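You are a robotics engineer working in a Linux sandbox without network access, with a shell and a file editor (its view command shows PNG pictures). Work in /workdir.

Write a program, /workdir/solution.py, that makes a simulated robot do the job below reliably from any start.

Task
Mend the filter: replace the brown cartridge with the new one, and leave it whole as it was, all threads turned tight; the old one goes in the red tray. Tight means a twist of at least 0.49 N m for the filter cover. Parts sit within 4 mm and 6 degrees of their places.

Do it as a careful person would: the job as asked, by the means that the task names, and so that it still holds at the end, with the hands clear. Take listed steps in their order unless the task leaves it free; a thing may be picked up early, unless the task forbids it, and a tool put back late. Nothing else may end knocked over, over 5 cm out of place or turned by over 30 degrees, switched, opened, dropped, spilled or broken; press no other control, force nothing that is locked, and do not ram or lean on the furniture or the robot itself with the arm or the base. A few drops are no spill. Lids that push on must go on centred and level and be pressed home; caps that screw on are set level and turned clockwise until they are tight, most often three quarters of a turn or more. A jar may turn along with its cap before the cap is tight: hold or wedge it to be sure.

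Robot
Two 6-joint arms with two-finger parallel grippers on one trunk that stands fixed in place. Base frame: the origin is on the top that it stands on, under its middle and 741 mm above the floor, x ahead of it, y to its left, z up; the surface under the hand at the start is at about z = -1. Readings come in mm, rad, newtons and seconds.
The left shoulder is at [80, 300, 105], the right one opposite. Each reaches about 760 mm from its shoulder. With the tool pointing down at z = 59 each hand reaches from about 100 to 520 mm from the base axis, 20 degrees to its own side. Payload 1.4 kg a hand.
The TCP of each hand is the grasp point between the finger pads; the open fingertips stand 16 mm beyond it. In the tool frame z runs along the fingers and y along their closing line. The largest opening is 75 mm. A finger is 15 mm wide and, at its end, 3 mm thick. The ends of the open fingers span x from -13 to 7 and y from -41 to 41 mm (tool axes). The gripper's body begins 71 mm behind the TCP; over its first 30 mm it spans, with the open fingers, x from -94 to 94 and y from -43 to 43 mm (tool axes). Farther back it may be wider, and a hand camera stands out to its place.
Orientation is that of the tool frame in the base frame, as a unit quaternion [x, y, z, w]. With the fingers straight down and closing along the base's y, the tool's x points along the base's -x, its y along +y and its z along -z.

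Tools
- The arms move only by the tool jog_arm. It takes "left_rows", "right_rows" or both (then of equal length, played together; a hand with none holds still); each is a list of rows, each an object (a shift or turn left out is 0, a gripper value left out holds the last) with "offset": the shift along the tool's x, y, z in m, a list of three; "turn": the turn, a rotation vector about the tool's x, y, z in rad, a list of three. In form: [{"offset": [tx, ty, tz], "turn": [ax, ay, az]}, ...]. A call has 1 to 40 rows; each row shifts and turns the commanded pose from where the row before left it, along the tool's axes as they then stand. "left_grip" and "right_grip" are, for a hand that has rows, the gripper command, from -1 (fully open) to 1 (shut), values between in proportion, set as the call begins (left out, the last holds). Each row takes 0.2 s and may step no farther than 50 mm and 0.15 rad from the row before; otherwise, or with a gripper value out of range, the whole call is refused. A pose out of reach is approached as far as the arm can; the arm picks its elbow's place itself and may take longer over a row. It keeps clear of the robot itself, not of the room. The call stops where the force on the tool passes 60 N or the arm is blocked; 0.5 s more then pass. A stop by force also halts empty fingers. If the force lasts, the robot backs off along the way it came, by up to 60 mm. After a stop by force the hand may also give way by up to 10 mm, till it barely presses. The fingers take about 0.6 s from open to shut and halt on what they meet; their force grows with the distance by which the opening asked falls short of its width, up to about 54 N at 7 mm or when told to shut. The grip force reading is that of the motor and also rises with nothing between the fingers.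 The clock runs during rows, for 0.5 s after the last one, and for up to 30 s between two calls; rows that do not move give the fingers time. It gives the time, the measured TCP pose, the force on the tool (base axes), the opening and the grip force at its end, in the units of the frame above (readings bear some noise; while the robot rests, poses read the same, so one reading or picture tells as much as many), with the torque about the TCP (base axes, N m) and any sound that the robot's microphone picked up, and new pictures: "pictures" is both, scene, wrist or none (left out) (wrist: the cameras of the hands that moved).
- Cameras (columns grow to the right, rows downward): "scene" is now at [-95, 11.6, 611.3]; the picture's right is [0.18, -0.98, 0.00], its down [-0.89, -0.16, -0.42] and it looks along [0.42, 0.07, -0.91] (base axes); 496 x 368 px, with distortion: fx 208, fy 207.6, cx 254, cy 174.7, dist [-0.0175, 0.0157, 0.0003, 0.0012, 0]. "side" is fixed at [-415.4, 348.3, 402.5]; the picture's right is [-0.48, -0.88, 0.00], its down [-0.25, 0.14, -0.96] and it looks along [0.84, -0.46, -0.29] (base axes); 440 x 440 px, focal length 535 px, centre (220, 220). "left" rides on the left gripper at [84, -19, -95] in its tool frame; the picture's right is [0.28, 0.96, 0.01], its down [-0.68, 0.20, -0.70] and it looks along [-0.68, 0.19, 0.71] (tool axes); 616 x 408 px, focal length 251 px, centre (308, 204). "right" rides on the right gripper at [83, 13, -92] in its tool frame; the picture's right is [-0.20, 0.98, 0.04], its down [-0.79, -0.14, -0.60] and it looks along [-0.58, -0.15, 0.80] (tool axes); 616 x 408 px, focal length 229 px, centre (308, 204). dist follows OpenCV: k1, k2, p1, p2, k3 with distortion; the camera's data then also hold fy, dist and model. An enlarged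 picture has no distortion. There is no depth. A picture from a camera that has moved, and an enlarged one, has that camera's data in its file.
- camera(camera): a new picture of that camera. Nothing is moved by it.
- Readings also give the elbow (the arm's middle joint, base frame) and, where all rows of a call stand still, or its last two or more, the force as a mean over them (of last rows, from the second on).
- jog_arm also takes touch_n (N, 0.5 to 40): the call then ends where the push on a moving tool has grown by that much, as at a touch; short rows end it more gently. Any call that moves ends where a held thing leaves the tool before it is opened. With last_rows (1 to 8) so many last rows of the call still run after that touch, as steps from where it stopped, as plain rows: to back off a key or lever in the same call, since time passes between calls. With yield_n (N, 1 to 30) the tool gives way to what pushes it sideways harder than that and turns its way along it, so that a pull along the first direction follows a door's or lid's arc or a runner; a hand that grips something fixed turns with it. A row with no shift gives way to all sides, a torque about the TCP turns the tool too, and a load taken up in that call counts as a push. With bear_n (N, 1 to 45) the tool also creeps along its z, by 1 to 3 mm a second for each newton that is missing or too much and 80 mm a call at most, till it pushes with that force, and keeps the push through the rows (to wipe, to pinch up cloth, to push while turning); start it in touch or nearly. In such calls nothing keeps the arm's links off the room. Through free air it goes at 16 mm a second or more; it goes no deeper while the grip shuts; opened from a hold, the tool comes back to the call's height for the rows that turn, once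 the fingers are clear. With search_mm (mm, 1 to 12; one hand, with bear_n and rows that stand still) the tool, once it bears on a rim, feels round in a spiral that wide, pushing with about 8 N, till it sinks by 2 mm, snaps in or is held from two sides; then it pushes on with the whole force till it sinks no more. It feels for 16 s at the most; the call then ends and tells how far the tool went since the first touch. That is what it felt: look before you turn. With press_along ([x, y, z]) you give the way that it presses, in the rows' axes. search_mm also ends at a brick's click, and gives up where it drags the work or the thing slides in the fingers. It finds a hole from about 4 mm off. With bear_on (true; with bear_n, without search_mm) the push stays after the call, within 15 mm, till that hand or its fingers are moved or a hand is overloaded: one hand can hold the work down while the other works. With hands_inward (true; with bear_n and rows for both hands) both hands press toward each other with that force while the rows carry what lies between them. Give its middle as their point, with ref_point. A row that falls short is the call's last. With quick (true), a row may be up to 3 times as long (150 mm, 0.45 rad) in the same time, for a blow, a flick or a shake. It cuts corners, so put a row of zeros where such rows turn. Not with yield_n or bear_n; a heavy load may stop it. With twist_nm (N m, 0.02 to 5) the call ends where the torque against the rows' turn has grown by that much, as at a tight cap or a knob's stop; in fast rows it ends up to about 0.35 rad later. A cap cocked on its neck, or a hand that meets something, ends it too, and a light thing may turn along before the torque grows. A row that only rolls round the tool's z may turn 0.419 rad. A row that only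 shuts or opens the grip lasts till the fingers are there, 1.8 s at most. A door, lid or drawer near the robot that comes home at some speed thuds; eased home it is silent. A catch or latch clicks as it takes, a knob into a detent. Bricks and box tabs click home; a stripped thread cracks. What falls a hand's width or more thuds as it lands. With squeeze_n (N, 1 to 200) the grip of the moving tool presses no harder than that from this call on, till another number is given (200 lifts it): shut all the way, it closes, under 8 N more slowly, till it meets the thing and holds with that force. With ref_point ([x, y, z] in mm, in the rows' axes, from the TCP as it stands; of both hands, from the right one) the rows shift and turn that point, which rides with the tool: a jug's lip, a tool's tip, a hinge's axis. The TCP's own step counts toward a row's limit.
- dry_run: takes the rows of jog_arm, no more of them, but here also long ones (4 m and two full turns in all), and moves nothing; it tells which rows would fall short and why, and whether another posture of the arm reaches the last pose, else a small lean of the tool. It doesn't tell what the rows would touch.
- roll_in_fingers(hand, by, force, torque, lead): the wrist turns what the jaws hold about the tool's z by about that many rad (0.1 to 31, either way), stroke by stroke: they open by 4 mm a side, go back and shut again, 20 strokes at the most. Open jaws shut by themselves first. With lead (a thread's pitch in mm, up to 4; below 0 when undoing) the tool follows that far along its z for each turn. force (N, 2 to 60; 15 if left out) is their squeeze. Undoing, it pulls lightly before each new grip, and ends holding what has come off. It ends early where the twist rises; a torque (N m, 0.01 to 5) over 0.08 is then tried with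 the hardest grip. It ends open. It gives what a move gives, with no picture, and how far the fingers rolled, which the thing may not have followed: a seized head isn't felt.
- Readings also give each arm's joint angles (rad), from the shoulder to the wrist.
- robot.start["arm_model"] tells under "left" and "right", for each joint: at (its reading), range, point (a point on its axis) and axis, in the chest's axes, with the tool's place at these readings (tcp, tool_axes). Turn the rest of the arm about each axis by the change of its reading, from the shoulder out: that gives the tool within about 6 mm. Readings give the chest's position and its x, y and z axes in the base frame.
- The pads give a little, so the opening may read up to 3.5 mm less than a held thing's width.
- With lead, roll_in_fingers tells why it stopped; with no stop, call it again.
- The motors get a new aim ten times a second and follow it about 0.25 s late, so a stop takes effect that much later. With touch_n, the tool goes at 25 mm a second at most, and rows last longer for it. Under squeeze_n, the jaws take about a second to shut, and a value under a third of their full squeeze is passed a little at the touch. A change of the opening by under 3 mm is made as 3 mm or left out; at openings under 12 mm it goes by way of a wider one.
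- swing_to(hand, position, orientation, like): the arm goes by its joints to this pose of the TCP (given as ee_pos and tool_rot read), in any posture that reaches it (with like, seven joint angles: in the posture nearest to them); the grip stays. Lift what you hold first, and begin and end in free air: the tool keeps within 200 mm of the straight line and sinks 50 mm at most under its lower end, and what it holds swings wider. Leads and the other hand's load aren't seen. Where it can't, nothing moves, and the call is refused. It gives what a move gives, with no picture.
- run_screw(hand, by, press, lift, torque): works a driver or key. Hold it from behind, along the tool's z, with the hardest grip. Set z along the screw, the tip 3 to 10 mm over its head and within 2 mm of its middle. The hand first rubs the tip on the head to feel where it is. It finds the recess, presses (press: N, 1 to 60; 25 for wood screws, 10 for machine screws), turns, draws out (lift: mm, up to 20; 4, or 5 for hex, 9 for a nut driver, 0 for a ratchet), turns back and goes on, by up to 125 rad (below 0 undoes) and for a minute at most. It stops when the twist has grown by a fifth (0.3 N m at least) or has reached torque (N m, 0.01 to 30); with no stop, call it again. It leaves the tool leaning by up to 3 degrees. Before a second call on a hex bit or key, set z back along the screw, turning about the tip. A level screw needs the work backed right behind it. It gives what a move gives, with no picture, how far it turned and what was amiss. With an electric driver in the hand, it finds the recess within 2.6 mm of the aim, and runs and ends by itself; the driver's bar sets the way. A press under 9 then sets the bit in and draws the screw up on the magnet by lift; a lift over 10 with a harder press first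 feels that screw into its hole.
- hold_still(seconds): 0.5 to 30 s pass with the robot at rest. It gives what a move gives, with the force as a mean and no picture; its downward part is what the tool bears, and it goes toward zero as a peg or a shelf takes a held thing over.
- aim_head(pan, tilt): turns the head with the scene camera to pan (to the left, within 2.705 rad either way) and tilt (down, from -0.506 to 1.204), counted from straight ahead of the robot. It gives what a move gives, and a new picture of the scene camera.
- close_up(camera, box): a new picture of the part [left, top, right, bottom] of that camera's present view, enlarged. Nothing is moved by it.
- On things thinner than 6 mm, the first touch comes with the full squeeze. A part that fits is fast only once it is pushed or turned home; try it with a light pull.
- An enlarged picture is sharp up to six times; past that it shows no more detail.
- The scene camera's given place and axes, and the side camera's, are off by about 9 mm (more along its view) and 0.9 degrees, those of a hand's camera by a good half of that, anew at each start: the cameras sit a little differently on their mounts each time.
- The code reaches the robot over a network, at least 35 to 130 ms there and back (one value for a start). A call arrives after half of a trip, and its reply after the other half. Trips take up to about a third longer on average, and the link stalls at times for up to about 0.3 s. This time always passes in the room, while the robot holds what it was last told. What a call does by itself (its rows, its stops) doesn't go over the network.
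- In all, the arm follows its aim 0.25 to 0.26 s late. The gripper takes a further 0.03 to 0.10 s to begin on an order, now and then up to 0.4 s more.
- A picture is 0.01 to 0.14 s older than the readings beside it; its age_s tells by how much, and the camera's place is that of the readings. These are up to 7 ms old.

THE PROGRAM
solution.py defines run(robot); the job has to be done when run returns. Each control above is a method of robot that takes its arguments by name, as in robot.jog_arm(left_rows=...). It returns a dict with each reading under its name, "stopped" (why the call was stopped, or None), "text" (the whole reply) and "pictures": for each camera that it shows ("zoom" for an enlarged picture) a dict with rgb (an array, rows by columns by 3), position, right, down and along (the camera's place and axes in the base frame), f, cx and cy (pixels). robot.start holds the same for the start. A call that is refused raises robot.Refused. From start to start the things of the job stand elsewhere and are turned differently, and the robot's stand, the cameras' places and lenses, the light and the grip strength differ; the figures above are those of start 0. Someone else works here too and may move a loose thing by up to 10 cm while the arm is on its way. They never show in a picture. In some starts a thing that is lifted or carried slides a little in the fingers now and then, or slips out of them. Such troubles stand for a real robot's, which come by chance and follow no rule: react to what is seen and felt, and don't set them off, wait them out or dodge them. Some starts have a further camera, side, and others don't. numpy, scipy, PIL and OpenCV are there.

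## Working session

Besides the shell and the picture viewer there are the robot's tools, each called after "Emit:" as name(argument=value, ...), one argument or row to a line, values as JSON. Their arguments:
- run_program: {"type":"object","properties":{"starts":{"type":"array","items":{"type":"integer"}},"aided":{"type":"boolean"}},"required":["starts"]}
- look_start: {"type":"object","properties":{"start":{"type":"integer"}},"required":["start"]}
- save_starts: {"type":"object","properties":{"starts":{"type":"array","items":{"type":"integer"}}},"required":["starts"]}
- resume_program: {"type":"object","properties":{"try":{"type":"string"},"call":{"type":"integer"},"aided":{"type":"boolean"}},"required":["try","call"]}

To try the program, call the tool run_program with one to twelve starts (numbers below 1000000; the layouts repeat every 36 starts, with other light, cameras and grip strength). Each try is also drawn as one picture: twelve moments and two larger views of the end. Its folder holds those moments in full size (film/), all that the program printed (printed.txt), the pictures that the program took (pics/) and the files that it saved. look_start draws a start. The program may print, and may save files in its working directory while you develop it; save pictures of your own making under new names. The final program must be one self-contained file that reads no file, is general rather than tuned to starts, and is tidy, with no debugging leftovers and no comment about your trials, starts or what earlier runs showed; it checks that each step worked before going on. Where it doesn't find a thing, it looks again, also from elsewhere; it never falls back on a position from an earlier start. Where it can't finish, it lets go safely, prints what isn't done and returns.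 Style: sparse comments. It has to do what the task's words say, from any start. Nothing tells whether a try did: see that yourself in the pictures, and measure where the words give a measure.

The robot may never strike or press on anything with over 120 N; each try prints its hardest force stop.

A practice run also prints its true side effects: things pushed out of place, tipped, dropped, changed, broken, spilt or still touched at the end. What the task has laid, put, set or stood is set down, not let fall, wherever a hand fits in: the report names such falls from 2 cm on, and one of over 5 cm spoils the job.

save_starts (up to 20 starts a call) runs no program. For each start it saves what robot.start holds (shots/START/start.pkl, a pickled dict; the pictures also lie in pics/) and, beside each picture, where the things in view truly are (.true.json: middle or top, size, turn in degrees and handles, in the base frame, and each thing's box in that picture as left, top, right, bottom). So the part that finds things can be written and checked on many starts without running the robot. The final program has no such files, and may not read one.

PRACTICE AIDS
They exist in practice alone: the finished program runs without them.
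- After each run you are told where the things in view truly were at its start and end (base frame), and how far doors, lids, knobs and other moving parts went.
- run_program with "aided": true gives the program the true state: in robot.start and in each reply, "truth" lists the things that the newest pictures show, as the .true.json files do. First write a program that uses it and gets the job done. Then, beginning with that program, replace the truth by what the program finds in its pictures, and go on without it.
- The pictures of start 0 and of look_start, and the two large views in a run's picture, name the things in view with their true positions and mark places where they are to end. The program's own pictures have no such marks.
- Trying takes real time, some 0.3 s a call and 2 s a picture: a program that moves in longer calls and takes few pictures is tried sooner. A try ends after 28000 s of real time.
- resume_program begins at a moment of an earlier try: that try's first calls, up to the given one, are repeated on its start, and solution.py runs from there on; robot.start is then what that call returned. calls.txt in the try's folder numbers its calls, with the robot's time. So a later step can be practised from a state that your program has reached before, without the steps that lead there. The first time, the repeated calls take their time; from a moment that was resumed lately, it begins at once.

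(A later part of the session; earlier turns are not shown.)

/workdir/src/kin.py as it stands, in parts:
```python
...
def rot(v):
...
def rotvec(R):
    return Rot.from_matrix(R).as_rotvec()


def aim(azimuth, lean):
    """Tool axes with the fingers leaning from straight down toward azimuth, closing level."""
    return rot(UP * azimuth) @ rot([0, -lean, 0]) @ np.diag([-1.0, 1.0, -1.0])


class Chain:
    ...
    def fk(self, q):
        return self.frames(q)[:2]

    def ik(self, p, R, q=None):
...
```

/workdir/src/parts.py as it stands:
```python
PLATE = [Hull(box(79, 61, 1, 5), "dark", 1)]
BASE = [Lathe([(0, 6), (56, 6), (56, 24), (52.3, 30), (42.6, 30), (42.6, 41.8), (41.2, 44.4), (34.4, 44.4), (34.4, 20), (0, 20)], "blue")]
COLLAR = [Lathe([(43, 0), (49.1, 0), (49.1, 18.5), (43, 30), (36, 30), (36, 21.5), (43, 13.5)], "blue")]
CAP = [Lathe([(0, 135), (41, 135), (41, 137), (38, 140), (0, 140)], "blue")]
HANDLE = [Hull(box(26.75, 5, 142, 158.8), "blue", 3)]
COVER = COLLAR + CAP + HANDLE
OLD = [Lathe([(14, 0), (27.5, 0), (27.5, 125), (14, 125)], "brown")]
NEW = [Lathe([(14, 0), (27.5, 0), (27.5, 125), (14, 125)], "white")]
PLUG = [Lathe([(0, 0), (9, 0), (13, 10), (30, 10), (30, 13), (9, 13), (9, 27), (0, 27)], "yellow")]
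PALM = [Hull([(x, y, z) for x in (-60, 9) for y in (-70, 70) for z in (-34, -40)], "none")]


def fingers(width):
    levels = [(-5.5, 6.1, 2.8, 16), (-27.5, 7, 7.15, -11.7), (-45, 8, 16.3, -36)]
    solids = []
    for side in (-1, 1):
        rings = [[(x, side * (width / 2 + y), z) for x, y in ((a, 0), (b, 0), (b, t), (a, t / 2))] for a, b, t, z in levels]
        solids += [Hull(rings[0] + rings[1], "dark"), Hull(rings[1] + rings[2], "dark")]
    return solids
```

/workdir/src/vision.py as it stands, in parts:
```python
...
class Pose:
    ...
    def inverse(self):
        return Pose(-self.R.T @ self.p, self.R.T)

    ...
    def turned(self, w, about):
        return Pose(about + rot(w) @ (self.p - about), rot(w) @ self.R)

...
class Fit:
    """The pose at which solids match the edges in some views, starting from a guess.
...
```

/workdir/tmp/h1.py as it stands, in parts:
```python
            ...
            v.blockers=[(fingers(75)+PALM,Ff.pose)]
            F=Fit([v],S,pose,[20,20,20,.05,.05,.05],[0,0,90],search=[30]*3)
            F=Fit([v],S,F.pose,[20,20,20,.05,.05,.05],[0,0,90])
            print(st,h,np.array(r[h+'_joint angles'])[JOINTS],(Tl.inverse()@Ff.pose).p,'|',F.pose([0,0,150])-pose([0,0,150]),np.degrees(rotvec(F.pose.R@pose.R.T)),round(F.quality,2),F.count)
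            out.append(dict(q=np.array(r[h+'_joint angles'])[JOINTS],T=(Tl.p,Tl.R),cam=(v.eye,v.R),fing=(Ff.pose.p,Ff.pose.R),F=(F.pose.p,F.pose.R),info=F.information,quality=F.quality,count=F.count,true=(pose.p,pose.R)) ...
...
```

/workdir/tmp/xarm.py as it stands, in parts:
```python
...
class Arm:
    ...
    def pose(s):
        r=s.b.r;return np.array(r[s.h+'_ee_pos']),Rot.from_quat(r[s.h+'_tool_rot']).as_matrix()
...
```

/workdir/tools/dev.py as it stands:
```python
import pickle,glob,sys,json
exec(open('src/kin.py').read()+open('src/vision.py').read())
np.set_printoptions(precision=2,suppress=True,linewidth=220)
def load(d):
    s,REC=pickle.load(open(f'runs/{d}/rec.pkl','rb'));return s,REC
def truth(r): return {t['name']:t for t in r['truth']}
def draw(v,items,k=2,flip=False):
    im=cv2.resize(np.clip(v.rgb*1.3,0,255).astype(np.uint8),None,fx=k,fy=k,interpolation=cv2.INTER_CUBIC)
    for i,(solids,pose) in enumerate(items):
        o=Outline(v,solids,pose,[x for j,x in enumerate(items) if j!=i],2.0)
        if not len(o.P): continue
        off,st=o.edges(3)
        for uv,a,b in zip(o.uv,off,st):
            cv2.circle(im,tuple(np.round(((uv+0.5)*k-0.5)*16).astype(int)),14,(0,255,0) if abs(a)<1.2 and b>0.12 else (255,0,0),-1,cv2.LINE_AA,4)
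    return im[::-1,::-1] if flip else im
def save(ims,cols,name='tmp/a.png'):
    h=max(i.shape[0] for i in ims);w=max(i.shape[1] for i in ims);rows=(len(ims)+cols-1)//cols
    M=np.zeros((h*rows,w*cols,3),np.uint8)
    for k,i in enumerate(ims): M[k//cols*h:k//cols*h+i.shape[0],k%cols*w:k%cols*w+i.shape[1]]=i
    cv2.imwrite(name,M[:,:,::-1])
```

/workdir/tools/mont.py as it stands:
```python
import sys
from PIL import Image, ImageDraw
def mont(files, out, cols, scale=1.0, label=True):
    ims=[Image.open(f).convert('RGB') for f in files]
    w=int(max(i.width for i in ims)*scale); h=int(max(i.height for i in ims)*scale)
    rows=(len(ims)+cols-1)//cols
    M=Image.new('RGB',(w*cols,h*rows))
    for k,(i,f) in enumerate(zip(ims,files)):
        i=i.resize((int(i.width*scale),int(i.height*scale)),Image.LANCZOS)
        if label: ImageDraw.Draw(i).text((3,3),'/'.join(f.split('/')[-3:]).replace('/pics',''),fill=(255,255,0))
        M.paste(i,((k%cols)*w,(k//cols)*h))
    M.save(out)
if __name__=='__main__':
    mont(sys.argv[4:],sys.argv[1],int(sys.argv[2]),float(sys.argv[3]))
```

View /workdir/tmp/a.png

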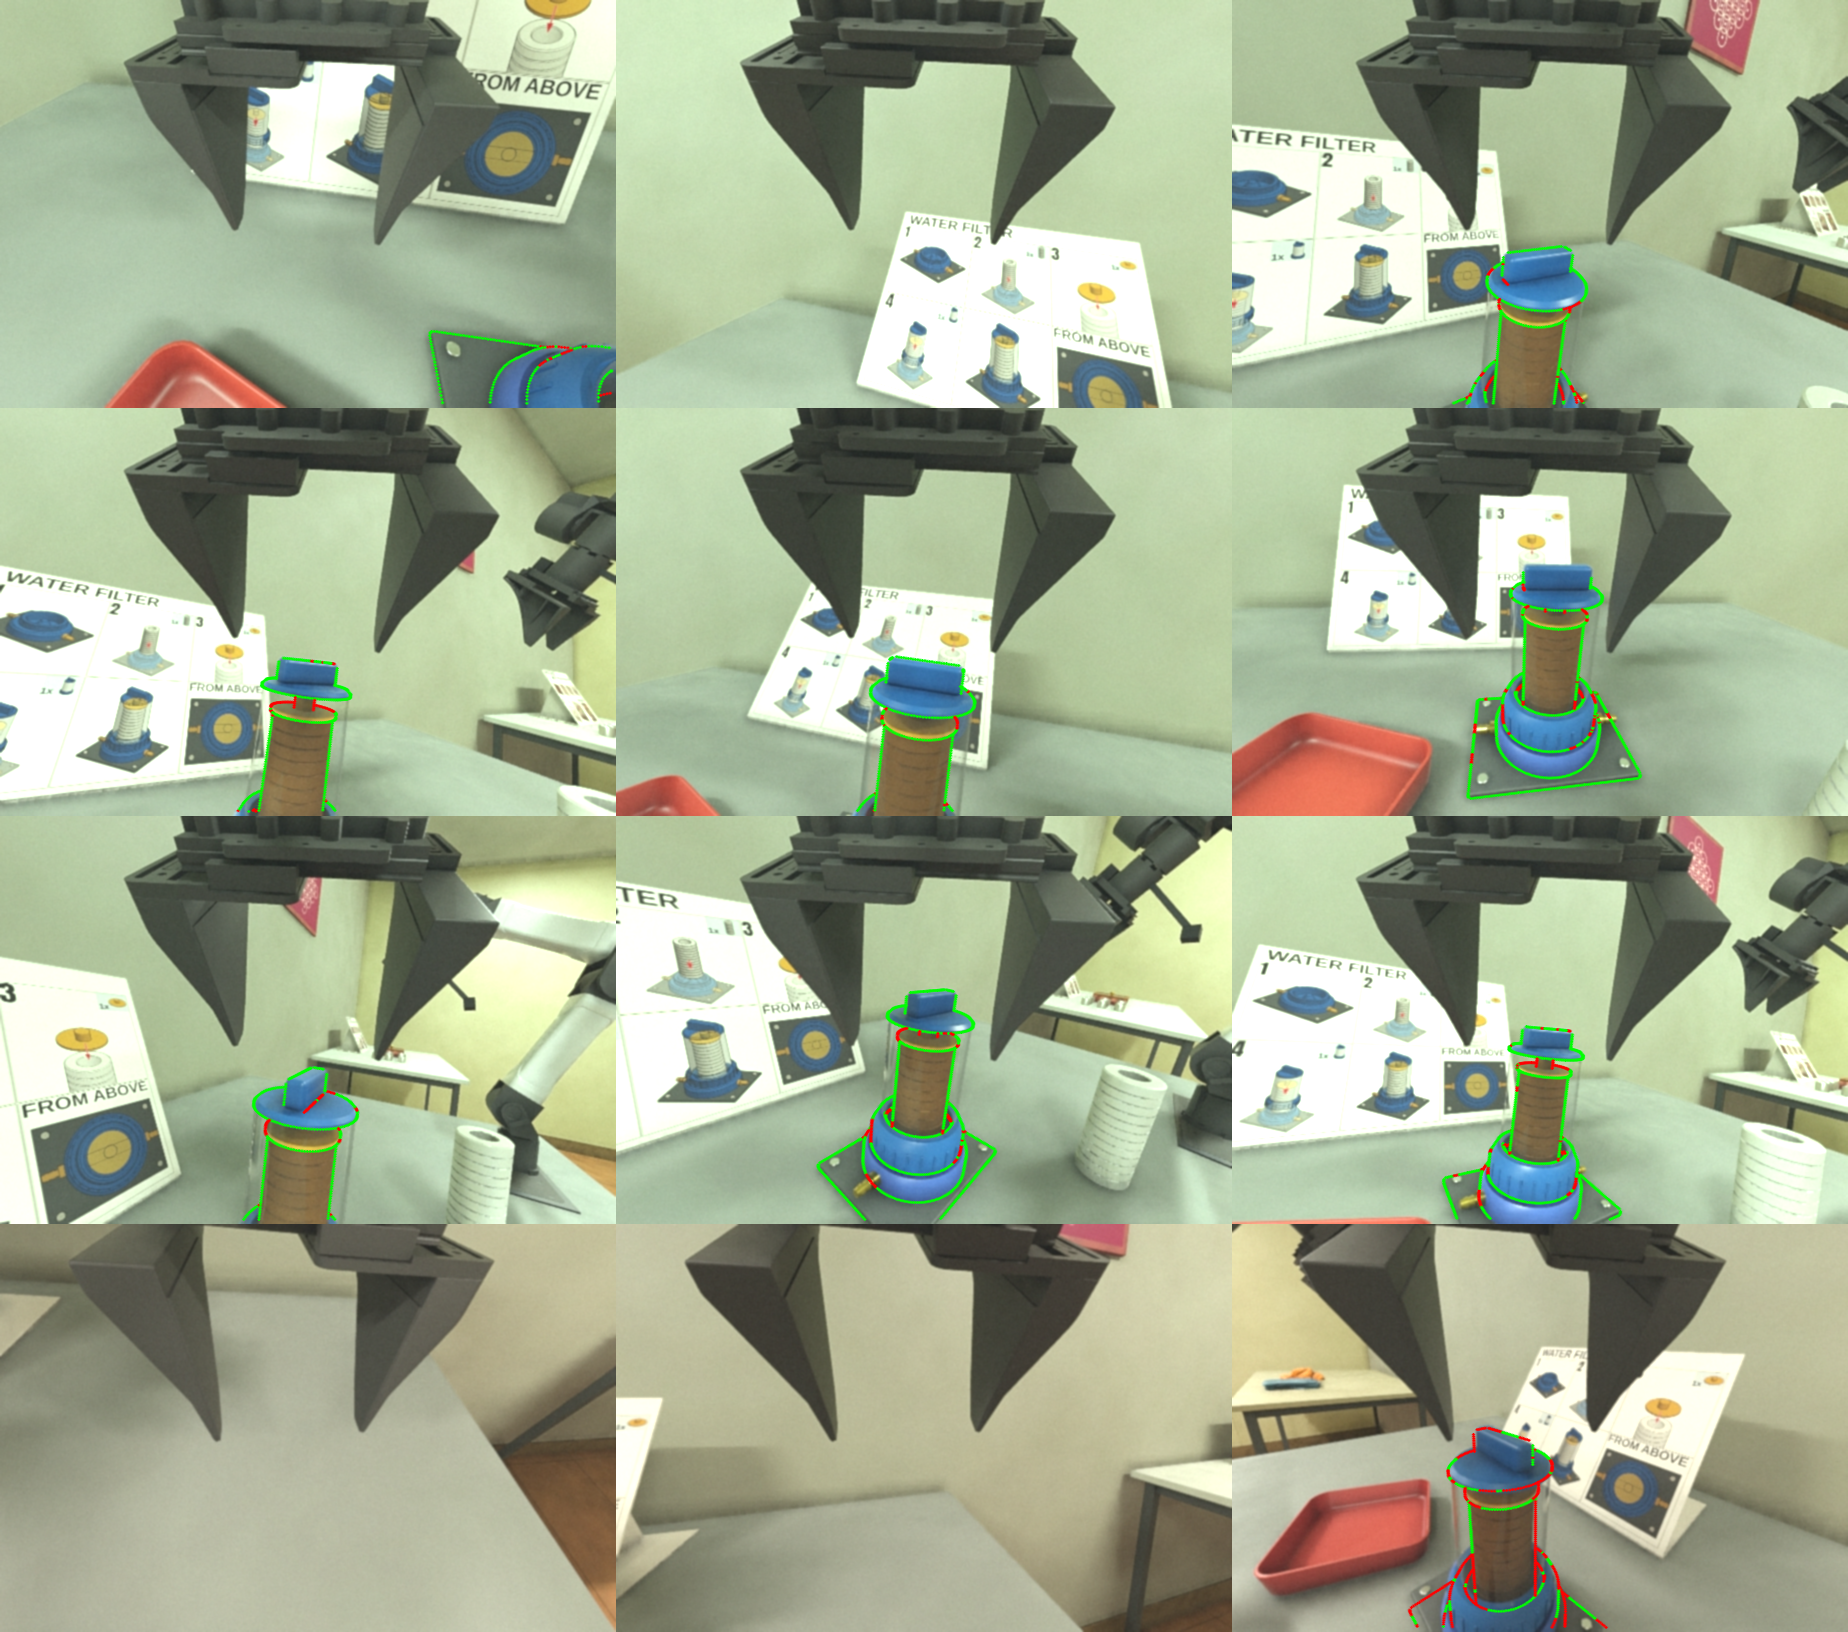

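```bash
cd /workdir && python3 - <<'EOF'
s=open('tmp/h1.py').read()
s=s.replace("""            F=Fit([v],S,pose,[20,20,20,.05,.05,.05],[0,0,90],search=[30]*3)
            F=Fit([v],S,F.pose,[20,20,20,.05,.05,.05],[0,0,90])
""","""            F=Fit([v],S,pose,[20,20,20,.05,.05,.05],[0,0,90],search=[42]*3)
            if F.count<50: continue
            for _ in range(3): F=Fit([v],S,F.pose,[20,20,20,.1,.1,.1],[0,0,90])
            if F.quality<0.75:
                for w in ([.06,0,0],[-.06,0,0],[0,.06,0],[0,-.06,0]):
                    G=Fit([v],S,F.pose.turned(w,F.pose([0,0,100])),[20,20,20,.1,.1,.1],[0,0,90],search=[18]*3)
                    G=Fit([v],S,G.pose,[20,20,20,.1,.1,.1],[0,0,90])
                    if G.count>F.count: F=G
""").replace("            print(st,h,","            if F.quality<0.7: print(st,h,")
open('tmp/h1.py','w').write(s)
EOF
python3 tmp/h1.py
cat > tmp/h2.py <<'EOF'
exec(open('tools/dev.py').read())
from scipy.optimize import least_squares
D=pickle.load(open('tmp/D.pkl','rb'))
for (st,h),obs in D.items():
    s=pickle.load(open(f'shots/{st}/start.pkl','rb'));C=Chain(s,h)
    obs=[o for o in obs if o['quality']>0.65 and o['count']>150]
    fing=np.median([(Pose(*o['T']).inverse()@Pose(*o['fing'])).p for o in obs],axis=0)
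    def errs(x):
        E=[]
        for o in obs:
            T=Pose(*o['T']);q=C.ik(T.p,T.R,o['q'])
            M=Pose(-fing+x[9:12],rot(x[6:9]))
            P=Pose(*C.fk(q+x[:6]))@M@T.inverse()@Pose(*o['F']);t=Pose(*o['true'])
            E.append(np.r_[P([0,0,90])-t([0,0,90]),rotvec(P.R@t.R.T)])
        return E
    def res(x):
        out=[x[:6]/0.03,x[6:9]/0.008,x[9:12]/1.0]
        for o,e in zip(obs,errs(x)):
            cov=np.linalg.inv(o['info'])+np.diag([.7,.7,.7,.003,.003,.003])**2
            out.append(np.linalg.solve(np.linalg.cholesky(cov),e))
        return np.concatenate(out)
    r=least_squares(res,np.zeros(12),loss='soft_l1',x_scale=[.01]*9+[1]*3);E=np.array(errs(r.x));E[:,3:]=np.degrees(E[:,3:])
    E0=np.array(errs(np.zeros(12)));E0[:,3:]=np.degrees(E0[:,3:])
    print(st,h,len(obs),'dq',np.degrees(r.x[:6]),'cam',np.degrees(r.x[6:9]),r.x[9:],'\n     rms',np.sqrt((E**2).mean(0)),'raw mean',E0.mean(0),'std',E0.std(0))
EOF
python3 tmp/h2.py
```

```text
3 right [ 0.83 -0.84  2.2   0.84  1.58  0.01] [-0.75  3.18 -6.41] | [-9.9  12.47 25.15] [ 3.17 -1.94 -0.41] 0.67 330
3 right [ 0.39 -0.21  1.7   1.24  0.89 -0.98] [-0.54  3.3  -6.12] | [-1.14  7.76 15.76] [ 3.04 -2.8   0.02] 0.66 338
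9 left [ 0.9  -0.17  1.88  0.5   1.55 -0.01] [-6.27 -0.13  3.98] | [  8.06 -10.45  10.59] [-0.93  0.03  2.42] 0.68 320
9 right [0.01 0.44 1.29 1.41 1.55 0.02] [ 2.44 -0.18 -5.2 ] | [1.49 1.37 6.57] [ 0.38  1.48 -1.32] 0.31 83
1 left 7 dq [-0.27 -0.21  0.1   0.48 -0.43  1.56] cam [-0.5  -1.39 -0.1 ] [ 1.71  0.19 -2.64] 
     rms [0.88 0.68 0.48 0.18 0.2  1.15] raw mean [ 3.08 -1.83 -2.57  1.26  0.24 -0.89] std [1.37 1.23 1.33 0.51 0.66 1.01]
1 right 7 dq [-0.8   1.49  0.41  2.75  1.86 -4.63] cam [-0.37  0.18 -0.04] [-3.57 -0.58 -0.33] 
     rms [1.64 0.68 2.77 0.17 0.23 0.38] raw mean [-6.32 22.84 23.51  6.25  0.43 -2.42] std [2.15 3.9  6.05 1.03 0.44 0.46]
2 left 7 dq [ 1.07 -0.62  0.76 -1.55  0.45 -1.94] cam [-0.05 -0.46  0.18] [ 0.39 -0.59  0.35] 
     rms [0.83 0.81 0.97 0.29 0.21 0.85] raw mean [-1.44  7.15 -3.8   0.05  2.54  2.52] std [1.13 1.57 1.97 0.33 0.45 0.75]
2 right 8 dq [-0.17 -0.21  0.3   0.1  -0.28  1.67] cam [ 0.12 -0.09 -0.03] [ 1.49  0.98 -2.23] 
     rms [1.09 1.38 1.62 0.37 0.2  0.63] raw mean [ 3.02  1.89 -0.73 -0.61 -0.61  1.06] std [4.53 1.3  2.64 0.43 0.38 0.71]
3 left 7 dq [0.22 0.07 0.53 0.41 0.64 1.69] cam [-0.08  0.27  0.  ] [ 1.58 -0.77 -2.15] 
     rms [0.58 0.53 0.84 0.17 0.17 0.64] raw mean [ 3.96 -6.86  5.59 -0.91 -0.88 -1.21] std [1.36 1.72 1.36 0.52 0.49 0.67]
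3 right 7 dq [-0.7   1.08  0.1   2.29  1.71  0.02] cam [-0.11  0.13  0.13] [-1.75 -0.91  0.25] 
     rms [1.13 0.7  2.   0.13 0.22 1.35] raw mean [-2.39 18.18 13.57  3.41 -1.38  0.5 ] std [4.14 2.28 5.22 0.25 1.08 0.79]
6 left 7 dq [-0.18  0.25  0.43  2.    1.67  0.9 ] cam [ 0.15 -0.39 -0.05] [ 0.18 -0.02 -1.68] 
     rms [1.09 0.55 0.78 0.15 0.18 0.21] raw mean [ -1.66 -16.83   9.96  -2.33  -0.5   -1.62] std [2.54 0.7  3.44 0.3  0.94 0.14]
6 right 7 dq [ 1.12 -0.41 -0.43  0.01  1.23  0.7 ] cam [0.43 0.02 0.03] [ 3.76  0.05 -1.57] 
     rms [0.94 0.8  1.89 0.27 0.38 0.56] raw mean [ 1.3   2.28 -4.54  0.28  1.21  0.12] std [1.01 2.86 2.5  0.65 0.37 0.42]
8 left 7 dq [ 0.04  0.82 -0.32  0.92 -0.15 -4.02] cam [-0.32 -0.06  0.12] [-0.07 -0.04 -0.45] 
     rms [0.72 0.39 1.17 0.1  0.12 0.28] raw mean [ 1.06 -4.36  5.3  -2.63  0.91  3.18] std [1.89 3.04 1.88 1.07 0.65 0.35]
8 right 7 dq [ 0.1  -0.44 -0.2   0.01  0.    1.58] cam [ 0.58 -0.22  0.07] [ 1.98  0.11 -0.93] 
     rms [0.73 0.76 0.54 0.13 0.16 0.44] raw mean [ 1.13  0.17 -4.39 -0.95  0.2   1.48] std [1.34 1.13 0.7  0.34 0.28 0.52]
9 left 7 dq [-0.29  0.01  0.89  0.05 -0.54 -0.86] cam [-0.08 -0.03  0.11] [ 0.47 -0.31 -1.66] 
     rms [0.75 0.58 0.86 0.14 0.2  0.76] raw mean [ 3.37 -4.64  5.62 -0.83 -0.34  0.92] std [0.71 0.71 1.81 0.3  0.22 0.73]
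9 right 7 dq [ 1.02 -0.28 -0.36 -0.51  0.95 -0.68] cam [ 0.72 -0.4  -0.15] [ 2.94  0.8  -1.13] 
     rms [0.71 0.65 0.53 0.14 0.27 0.46] raw mean [-2.13 -1.1  -5.76  0.66  2.37 -0.58] std [1.38 2.09 1.79 0.09 0.17 0.28]
```

```bash
cd /workdir
python3 - <<'EOF'
import pickle,numpy as np
np.set_printoptions(precision=3,suppress=True,linewidth=200)
s=pickle.load(open('shots/0/start.pkl','rb'))
print(s.keys())
m=s['arm_model']['right']
for k,v in m.items(): print(k,v)
s,REC=pickle.load(open('runs/009_start1/rec.pkl','rb'))
for e in REC[:6]:
    print(e[0],{k:v for k,v in e[1].items() if 'rows' not in k},{c:(p['rgb'].shape,{k:v for k,v in p.items() if k!='rgb'}) for c,p in e[2]['pictures'].items()})
print(REC[5][2]['text']); print(REC[5][2].keys())
EOF
python3 tools/mont.py tmp/a.png 3 1.4 shots/{0,1,2,3,4,5,6,7,8}/pics/000_side.png 2>/dev/null || ls shots/*/pics/*side.png
```

```text
dict_keys(['stopped', 'text', 'time_s', 'left_ee_pos', 'left_tool_rot', 'left_ft_force', 'left_torque', 'left_gripper_width', 'left_grip_force', 'left_joint angles', 'left_elbow', 'right_ee_pos', 'right_tool_rot', 'right_ft_force', 'right_torque', 'right_gripper_width', 'right_grip_force', 'right_joint angles', 'right_elbow', 'chest position', 'chest axes', 'head pan, tilt', 'pictures', 'arm_model'])
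at [0.01292, 0.41417, 0.0, 1.27496, 1.41651, 1.55404, 0.0192]
range [[-2.58309, 3.01942], [-1.53589, 2.05949], [0.0, 0.0], [0.03491, 3.05433], [-1.53589, 1.53589], [0.03491, 3.10669], [-2.05949, 2.05949]]
point [[60.0, -300.0, -40.9], [80.0, -299.7, 0.0], [80.0, -299.7, 0.0], [186.2, -298.3, 241.7], [436.6, -295.1, 272.4], [478.7, -294.6, 199.8], [440.5, -294.5, 163.1]]
axis [[0.0, 0.0, 1.0], [-0.0129, 0.9999, 0.0], [0.0, 0.0, 0.0], [-0.0129, 0.9999, 0.0], [-0.0129, 0.9999, 0.0], [-0.9993, -0.0129, -0.0359], [0.0357, 0.0172, -0.9992]]
slides [False, False, False, False, False, False, False]
tcp [401.2, -292.0, 30.7]
tool_axes [[-0.9993, 0.0064, -0.0356], [0.0058, 0.9998, 0.0174], [0.0357, 0.0172, -0.9992]]
jog_arm {'pictures': 'wrist'} {'left': ((408, 616, 3), {'position': array([168.5, 298.3, 287.6]), 'right': array([-0.193,  0.977, -0.091]), 'down': array([-0.002,  0.093,  0.996]), 'along': array([ 0.981,  0.192, -0.016]), 'f': 263.3, 'cx': 308.0, 'cy': 204.0, 'age_s': 0.045})}
jog_arm {'pictures': 'wrist'} {'right': ((408, 616, 3), {'position': array([ 174.6, -298.7,  286.3]), 'right': array([0.272, 0.96 , 0.062]), 'down': array([ 0.057, -0.081,  0.995]), 'along': array([ 0.961, -0.267, -0.077]), 'f': 245.3, 'cx': 308.0, 'cy': 204.0, 'age_s': 0.051})}
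camera {'camera': 'scene'} {'scene': ((368, 496, 3), {'position': array([-94.3,  26.8, 615.5]), 'right': array([ 0.377, -0.926,  0.   ]), 'down': array([-0.814, -0.332, -0.477]), 'along': array([ 0.441,  0.18 , -0.879]), 'f': 250.3, 'cx': 247.7, 'cy': 188.8, 'fy': 250.4, 'dist': array([ 0.031,  0.001,  0.   , -0.002,  0.   ]), 'model': 'radial', 'age_s': 0.026})}
close_up {'camera': 'scene', 'box': [np.float64(242.25905392308394), np.float64(103.43750647246222), np.float64(317.65000479815365), np.float64(178.8284573475319)]} {'zoom': ((369, 496, 3), {'position': array([-94.3,  26.8, 615.5]), 'right': array([ 0.377, -0.926,  0.   ]), 'down': array([-0.814, -0.332, -0.477]), 'along': array([ 0.441,  0.18 , -0.879]), 'f': 1229.1, 'cx': 89.3, 'cy': 417.7, 'age_s': 0.03})}
close_up {'camera': 'scene', 'box': [np.float64(285.22845771741044), np.float64(184.44743275975367), np.float64(352.63963909264095), np.float64(251.85861413498418)]} {'zoom': ((369, 496, 3), {'position': array([-94.3,  26.8, 615.5]), 'right': array([ 0.377, -0.926,  0.   ]), 'down': array([-0.814, -0.332, -0.477]), 'along': array([ 0.441,  0.18 , -0.879]), 'f': 1369.9, 'cx': -141.0, 'cy': 24.1, 'age_s': 0.023})}
jog_arm {'pictures': 'wrist'} {'left': ((408, 616, 3), {'position': array([166.9, 206.9, 267.3]), 'right': array([ 0.502,  0.86 , -0.086]), 'down': array([ 0.213, -0.027,  0.977]), 'along': array([ 0.838, -0.509, -0.197]), 'f': 263.3, 'cx': 308.0, 'cy': 204.0, 'age_s': 0.04})}
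time_s: 8.3
left_ee_pos: [278.9, 146.8, 239.3]
left_tool_rot: [0.29, 0.908, -0.097, 0.285]
left_ft_force: [0.7, 0.5, 0.8]
left_mean force: [-0.38, 1.51, 0.4]
left_torque: [-0.03, 0.1, -0.09]
left_gripper_width: 75.1
left_grip_force: 0.0
left_joint angles: [0.602, -0.321, 0.0, 1.698, 1.154, 1.552, -0.01]
left_elbow: [8.2, 336.0, 355.9]
right_ee_pos: [297.6, -324.6, 281.4]
right_tool_rot: [0.044, 0.922, -0.008, 0.384]
right_ft_force: [1.3, 2.2, 4.0]
right_mean force: [1.15, 0.96, 3.59]
right_torque: [0.07, 0.07, 0.01]
right_gripper_width: 75.1
right_grip_force: 0.1
right_joint angles: [-0.129, -0.499, 0.0, 1.696, 1.157, 1.531, -0.016]
right_elbow: [-46.0, -286.1, 337.0]
left joints allow a turn about the tool's z of: [2.094, -2.094]
chest position: [-0.0, 0.3, 104.9]
chest axes: [[1.0, 0.0, 0.0], [0.0, 1.0, 0.0], [0.0, 0.0, 1.0]]
head pan, tilt: [0.387, 1.073]
dict_keys(['stopped', 'text', 'time_s', 'left_ee_pos', 'left_tool_rot', 'left_ft_force', 'left_mean force', 'left_torque', 'left_gripper_width', 'left_grip_force', 'left_joint angles', 'left_elbow', 'right_ee_pos', 'right_tool_rot', 'right_ft_force', 'right_mean force', 'right_torque', 'right_gripper_width', 'right_grip_force', 'right_joint angles', 'right_elbow', "left joints allow a turn about the tool's z of", 'chest position', 'chest axes', 'head pan, tilt', 'truth', 'pictures'])
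```

View /workdir/tmp/a.png

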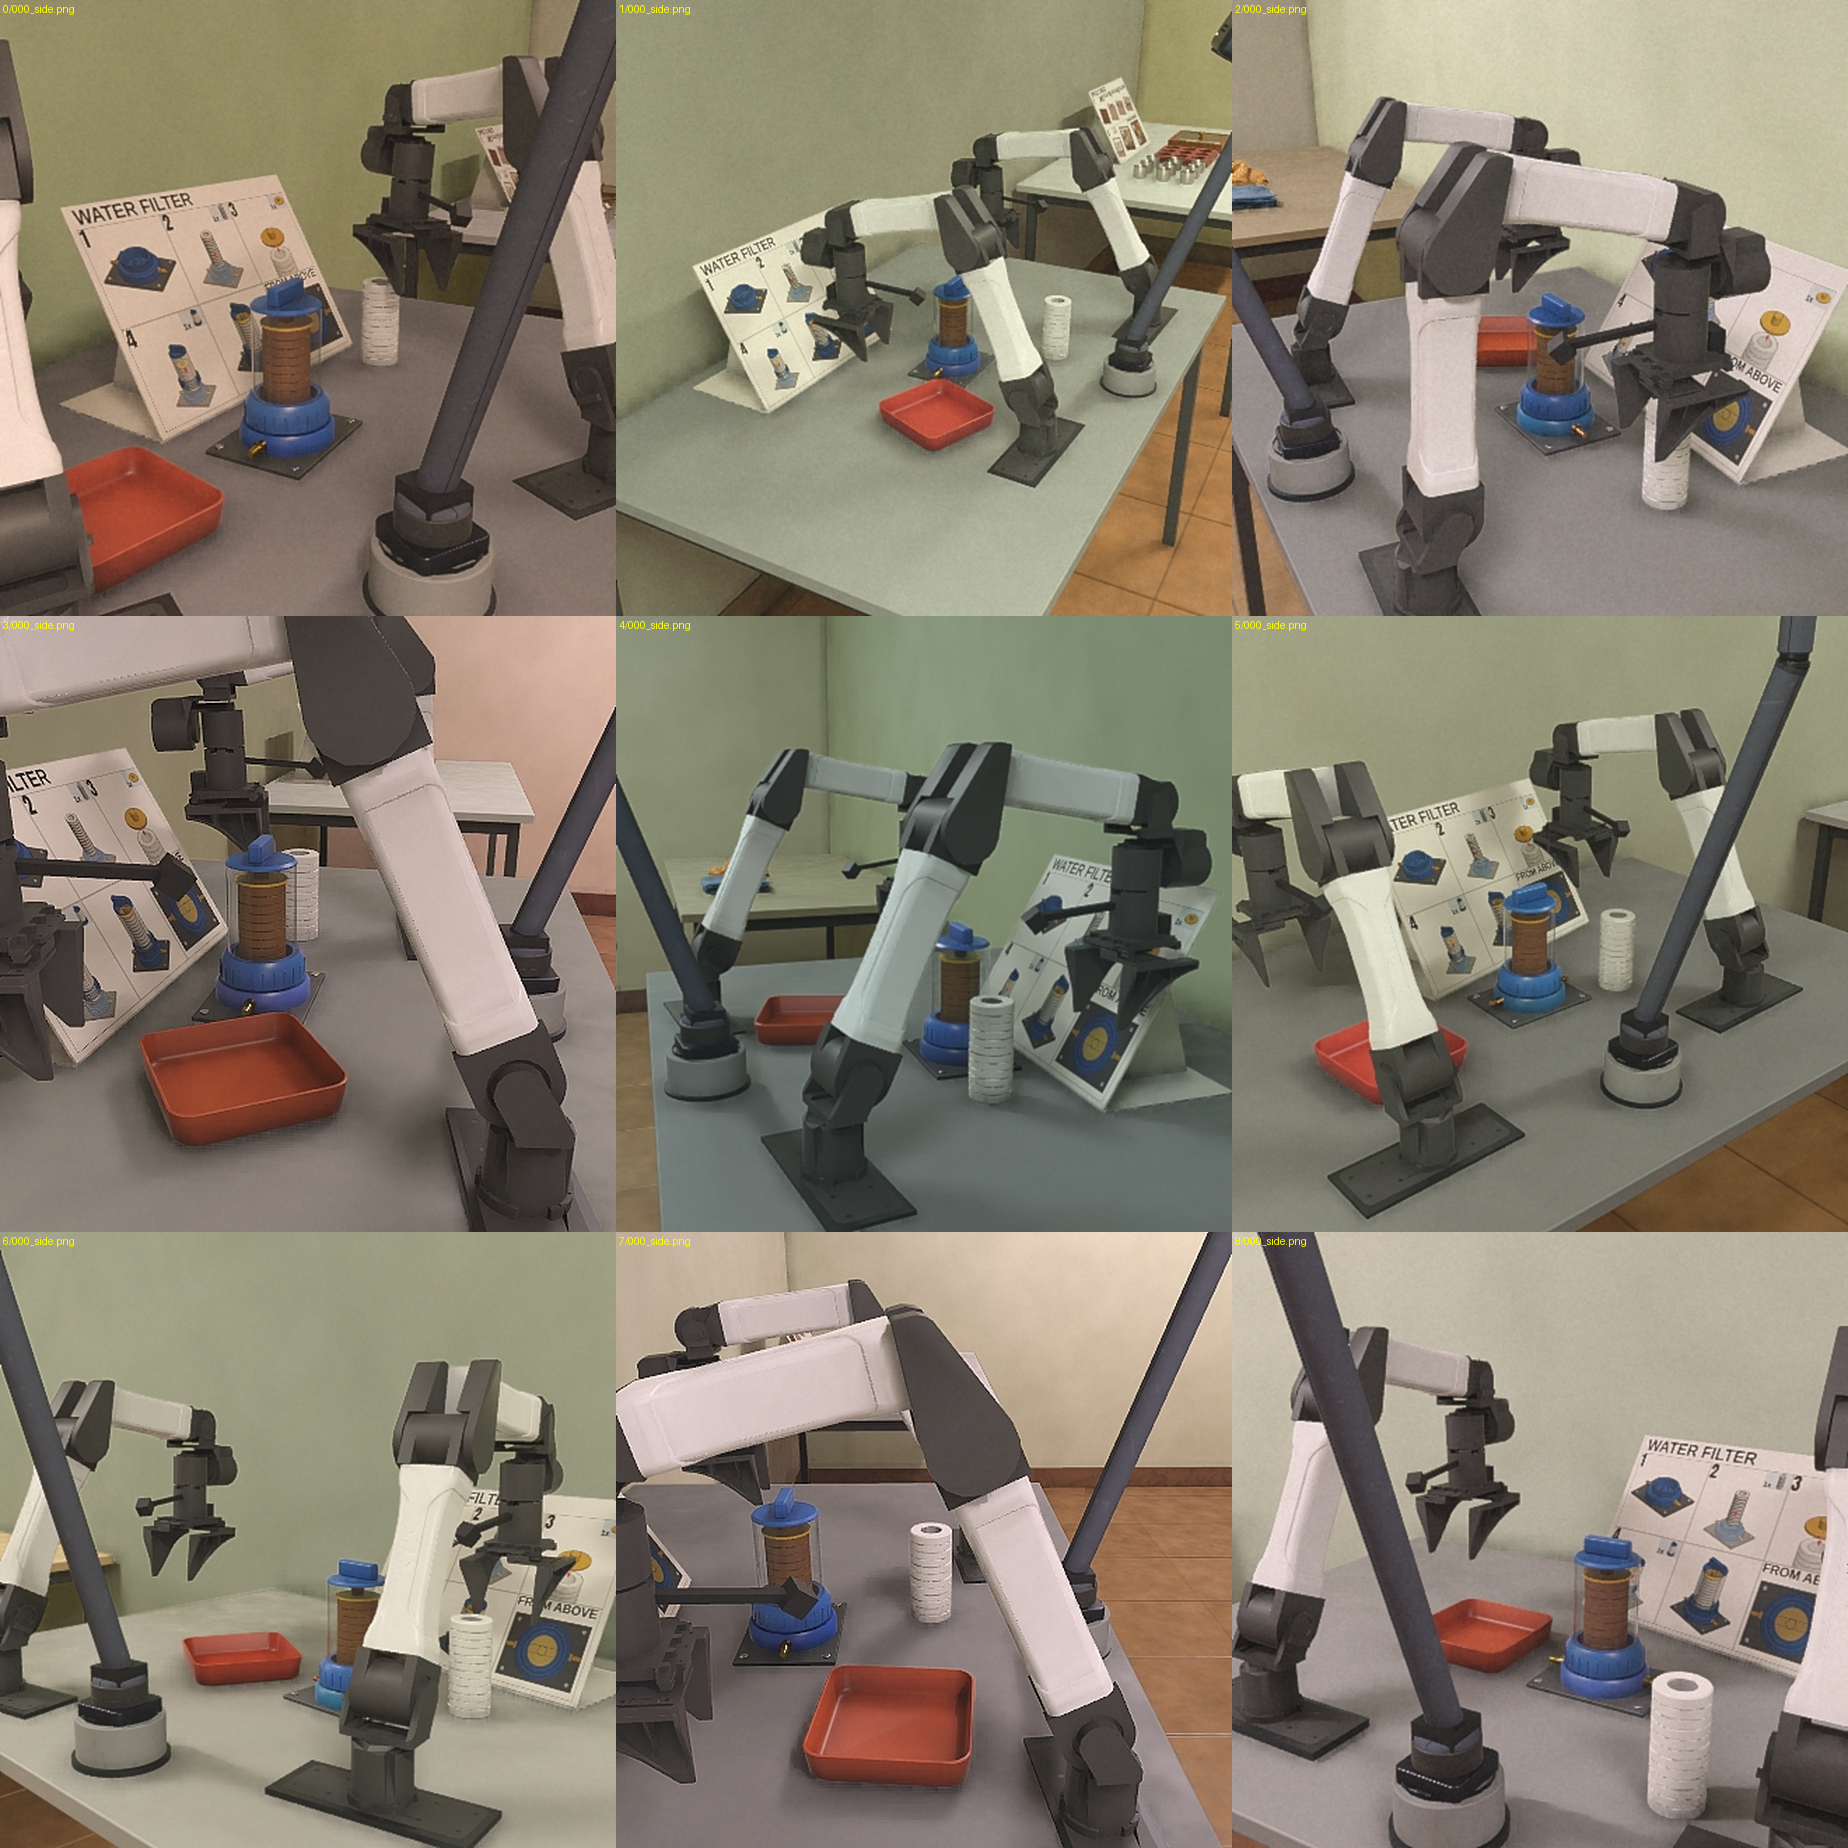

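```bash
cd /workdir && mkdir -p old && cp src/kin.py old/kin0.py && cp src/vision.py old/vision0.py && python3 -c "import scipy,numpy,sys;print(scipy.__version__,numpy.__version__,sys.version)" && cat > src/a_geometry.py <<'EOF'
"""Replaces the cartridge of the water filter."""
import itertools

import cv2
import numpy as np
from scipy import ndimage
from scipy.sparse.csgraph import dijkstra
from scipy.spatial import ConvexHull
from scipy.spatial.transform import Rotation

UP = np.array([0.0, 0.0, 1.0])
DEG = np.pi / 180


# ---------------------------------------------------------------- geometry (mm, rad)

def norm(a):
    return np.linalg.norm(a, axis=-1)


def dot(a, b):
    return np.sum(a * b, axis=-1)


def unit(a):
    return a / (norm(a)[..., None] + 1e-12)


def rot(vector):
    return Rotation.from_rotvec(np.reshape(vector, (-1, 3))).as_matrix().reshape(np.shape(vector) + (3,))


def rotvec(R):
    return Rotation.from_matrix(np.array(R)).as_rotvec()


def about(axis, angle):
    return rot(np.multiply.outer(angle, axis))


def apply(R, vector):
    return (R @ vector[..., None])[..., 0]


def angle_about(axis, a, b):
    return np.arctan2(dot(axis, np.cross(a, b)), dot(a, b) - dot(axis, a) * dot(axis, b))


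def bearing(vector):
    return np.arctan2(vector[..., 1], vector[..., 0])


def wrap(angle, period=2 * np.pi):
    return (angle + period / 2) % period - period / 2


def aim(azimuth, lean):
    """Tool axes with the fingers leaning from straight down toward azimuth, closing level."""
    return about(UP, azimuth) @ about([0, -1, 0], lean) @ np.diag([-1.0, 1.0, -1.0])


def grid(*axes):
    return np.stack(np.meshgrid(*axes, indexing="ij"), axis=-1).reshape(-1, len(axes)).astype(float)


class Pose:
    """A rigid placement, or an array of them."""

    def __init__(self, p=(0, 0, 0), R=np.eye(3)):
        shape = np.broadcast_shapes(np.shape(p)[:-1], np.shape(R)[:-2])
        self.p, self.R = np.zeros(shape + (3,)) + p, np.zeros(shape + (3, 3)) + R

    def __matmul__(self, other):
        return Pose(self.p + apply(self.R, other.p), self.R @ other.R)

    def __call__(self, points):
        return points @ self.R.swapaxes(-1, -2) + (self.p if np.ndim(points) == 1 else self.p[..., None, :])

    def __getitem__(self, k):
        return Pose(self.p[k], self.R[k])

    def __len__(self):
        return len(self.p)

    @property
    def axis(self):
        return self.R[..., 2]

    @property
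    def yaw(self):
        return bearing(self.R[..., 0])

    @property
    def tilt(self):
        return np.arccos(np.clip(self.R[..., 2, 2], -1, 1))

    def inverse(self):
        back = self.R.swapaxes(-1, -2)
        return Pose(-apply(back, self.p), back)

    def shifted(self, d):
        return Pose(self.p + d, self.R)

    def raised(self, height):
        return self.shifted(np.multiply.outer(height, UP))

    def turned(self, vector, centre):
        R = rot(vector)
        return Pose(centre + apply(R, self.p - centre), R @ self.R)

    def step_to(self, other, pivot=(0, 0, 0)):
        return np.r_[other(pivot) - self(pivot), rotvec(other.R @ self.R.T)]


class Chain:
    """Kinematics of one arm: a vertical joint, three parallel ones and two that cross at the wrist."""

    def __init__(self, start, hand):
        model = start["arm_model"][hand]
        chest = Pose(start["chest position"], np.transpose(start["chest axes"]))
        real = norm(model["axis"]) > 0.5
        self.home = np.array(model["at"])[real]
        self.low, self.high = np.array(model["range"])[real].T
        self.points = chest(np.array(model["point"])[real])
        self.axes = unit(np.array(model["axis"])[real]) @ chest.R.T
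        self.tool = chest @ Pose(model["tcp"], rot(rotvec(np.transpose(model["tool_axes"]))))
        self.points[4:] = self.points[5] + self.axes[5] * dot(self.axes[5], self.points[4] - self.points[5])

    def links(self, q):
        turns = (Pose().turned(np.multiply.outer(q[..., j] - self.home[j], self.axes[j]), self.points[j]) for j in range(6))
        return list(itertools.accumulate(turns, Pose.__matmul__))

    def forward(self, q):
        return self.links(q)[-1] @ self.tool

    def inverse(self, pose):
        (foot, shoulder, elbow, pitch, wrist, _), (upright, side, _, _, across, roll) = self.points, self.axes
        move = pose @ self.tool.inverse()
        swing = angle_about(upright, wrist - foot, move(wrist) - foot)
        move = Pose().turned(np.multiply.outer(-swing, upright), foot) @ move
        bend = angle_about(side, roll, move.R @ roll)
        rest = about(side, -bend) @ move.R
        wave = angle_about(across, roll, rest @ roll)
        twist = angle_about(roll, across, about(across, -wave) @ rest @ across)
        reach = move(wrist) - about(side, bend) @ (wrist - pitch) - shoulder
        upper, fore = elbow - shoulder, pitch - elbow
        cos = (dot(reach, reach) - upper @ upper - fore @ fore) / (2 * norm(upper) * norm(fore))
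        fold = np.arccos(np.clip(cos, -1, 1)) - angle_about(side, upper, fore)
        lift = angle_about(side, upper + about(side, fold) @ fore, reach)
        fold = np.where(np.abs(cos) < 0.995, fold, -np.pi)
        return self.home + np.stack([swing, lift, fold, wrap(bend - lift - fold + 1.5) - 1.5, wave, twist], axis=-1)

    def margin(self, q):
        return np.minimum(q - self.low, self.high - q).min(axis=-1)


EOF
cat > tmp/k2.py <<'EOF'
import pickle,time
exec(open('src/a_geometry.py').read())
np.set_printoptions(precision=3,suppress=True,linewidth=200)
for st in range(6):
  s=pickle.load(open(f'shots/{st}/start.pkl','rb'))
  for h in ('left','right'):
    C=Chain(s,h);rng=np.random.default_rng(0)
    q=rng.uniform([-1.5,-1,0.6,-1,0.3,-2],[1.5,1,2.4,1.5,2.8,2],(2000,6))
    P=C.forward(q);W=C.links(q)[3](C.points[4]);ok=dot((W-C.points[0])[:,:2],np.c_[np.cos(q[:,0]*C.axes[0,2]),np.sin(q[:,0]*C.axes[0,2])])>100
    t=time.time();q2=C.inverse(P);t=time.time()-t
    t1=time.time();C.inverse(P[0]);t1=time.time()-t1
    print(h,np.abs(q2-q)[ok].max(0),norm(C.forward(q2).p-P.p)[ok].max(),t,t1,C.axes[0],C.axes[1:4,1])
EOF
python3 tmp/k2.py
```

```text
1.16.1 2.3.5 3.13.15 (main, Aug  5 2026, 12:25:43) [GCC 15.3.0]
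left [0. 0. 0. 0. 0. 0.] 0.0025912128170633006 0.0027129650115966797 0.00034999847412109375 [ 0.  0. -1.] [1. 1. 1.]
right [0. 0. 0. 0. 0. 0.] 0.0040720566206501035 0.0026247501373291016 0.00031828880310058594 [0. 0. 1.] [1. 1. 1.]
left [0. 0. 0. 0. 0. 0.] 0.021866112077561187 0.0025806427001953125 0.0003294944763183594 [ 0.  0. -1.] [1. 1. 1.]
right [0. 0. 0. 0. 0. 0.] 0.003603560932730406 0.0025260448455810547 0.00032639503479003906 [0. 0. 1.] [1. 1. 1.]
left [0.    0.    0.    0.001 0.    0.001] 0.03136125700860487 0.0028548240661621094 0.0003616809844970703 [ 0.  0. -1.] [1. 1. 1.]
right [0. 0. 0. 0. 0. 0.] 0.013526413895152155 0.0024712085723876953 0.0003333091735839844 [0. 0. 1.] [1. 1. 1.]
left [0. 0. 0. 0. 0. 0.] 0.0046176518876215504 0.002465963363647461 0.0003154277801513672 [ 0.  0. -1.] [1. 1. 1.]
right [0. 0. 0. 0. 0. 0.] 0.004491935035308086 0.002753734588623047 0.0003612041473388672 [0. 0. 1.] [1. 1. 1.]
left [0.    0.    0.    0.001 0.    0.001] 0.026017574372602024 0.0026967525482177734 0.0003440380096435547 [ 0.  0. -1.] [1. 1. 1.]
right [0. 0. 0. 0. 0. 0.] 0.013408578186870058 0.002637624740600586 0.000335693359375 [0. 0. 1.] [1. 1. 1.]
left [0. 0. 0. 0. 0. 0.] 0.004493583984299602 0.0024671554565429688 0.00033473968505859375 [ 0.  0. -1.] [1. 1. 1.]
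right [0.    0.    0.    0.001 0.    0.001] 0.04471799429778734 0.002651691436767578 0.0003707408905029297 [0. 0. 1.] [1. 1. 1.]
```

```bash
cd /workdir && cat > tmp/k3.py <<'EOF'
import pickle,time
exec(open('src/a_geometry.py').read())
def beads(a,b,r,r2=None):
    a,b=np.array(a,float),np.array(b,float);r2=r if r2 is None else r2
    return np.linspace(np.r_[a,r],np.r_[b,r2],int(norm(b-a)/max(r,8))+2)
def hand(w,cam):
    B=[beads((-44,0,-95),(-44,0,-170),31),beads((-20,0,-125),cam,8),beads(cam,cam,20)]
    for x in (-74,-44,-14): B.append(beads((x,-28,-78),(x,28,-78),20))
    for s in (-1,1):
        y=s*(w/2+2)
        B+=[beads((3,y,13),(-6,y+s*14,-55),3,14),beads((-3,y,13),(-22,y+s*1,-12),3,5),beads((-22,y+s,-12),(-70,y+s*10,-58),5,12)]
    return np.vstack(B)
ims=[]
for st,h in ((2,'right'),(4,'right'),(3,'right'),(0,'right'),(1,'left'),(8,'left')):
    s=pickle.load(open(f'shots/{st}/start.pkl','rb'));C=Chain(s,h);p=s['pictures']['side']
    T=C.tool;cam=T.inverse()(s['pictures'][h]['position'])
    B=hand(75,cam);P=T(B[:,:3]);r=B[:,3]
    pts,ax=C.points,C.axes;up=np.cross(unit(pts[3]-pts[2]),ax[1])
    A=np.vstack([beads(pts[0]-40*UP,pts[1],45),beads(pts[1],pts[2],45),beads(pts[2]+55*up,pts[3],40,34),beads(pts[4]-ax[4]*45,pts[4]-ax[4]*45,38)])
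    P=np.vstack([P,A[:,:3]]);r=np.r_[r,A[:,3]]
    d=P-p['position'];z=d@p['along'];uv=np.c_[p['cx']+p['f']*(d@p['right'])/z,p['cy']+p['f']*(d@p['down'])/z]
    k=z[0]/p['f']*1.7;im=cv2.resize(np.clip(p['rgb']*1.6,0,255).astype(np.uint8),None,fx=k,fy=k,interpolation=cv2.INTER_CUBIC)
    for a,b in zip(uv*k,r*p['f']/z*k): cv2.circle(im,tuple(a.round().astype(int)),int(round(b)),(255,255,0),1)
    ims.append(cv2.getRectSubPix(im,(600,660),tuple((uv[0]*k-[0,30]).tolist())))
cv2.imwrite('tmp/a.png',np.vstack([np.hstack(ims[:3]),np.hstack(ims[3:])])[:,:,::-1])
EOF
python3 tmp/k3.py
```

```text
(no output)
```

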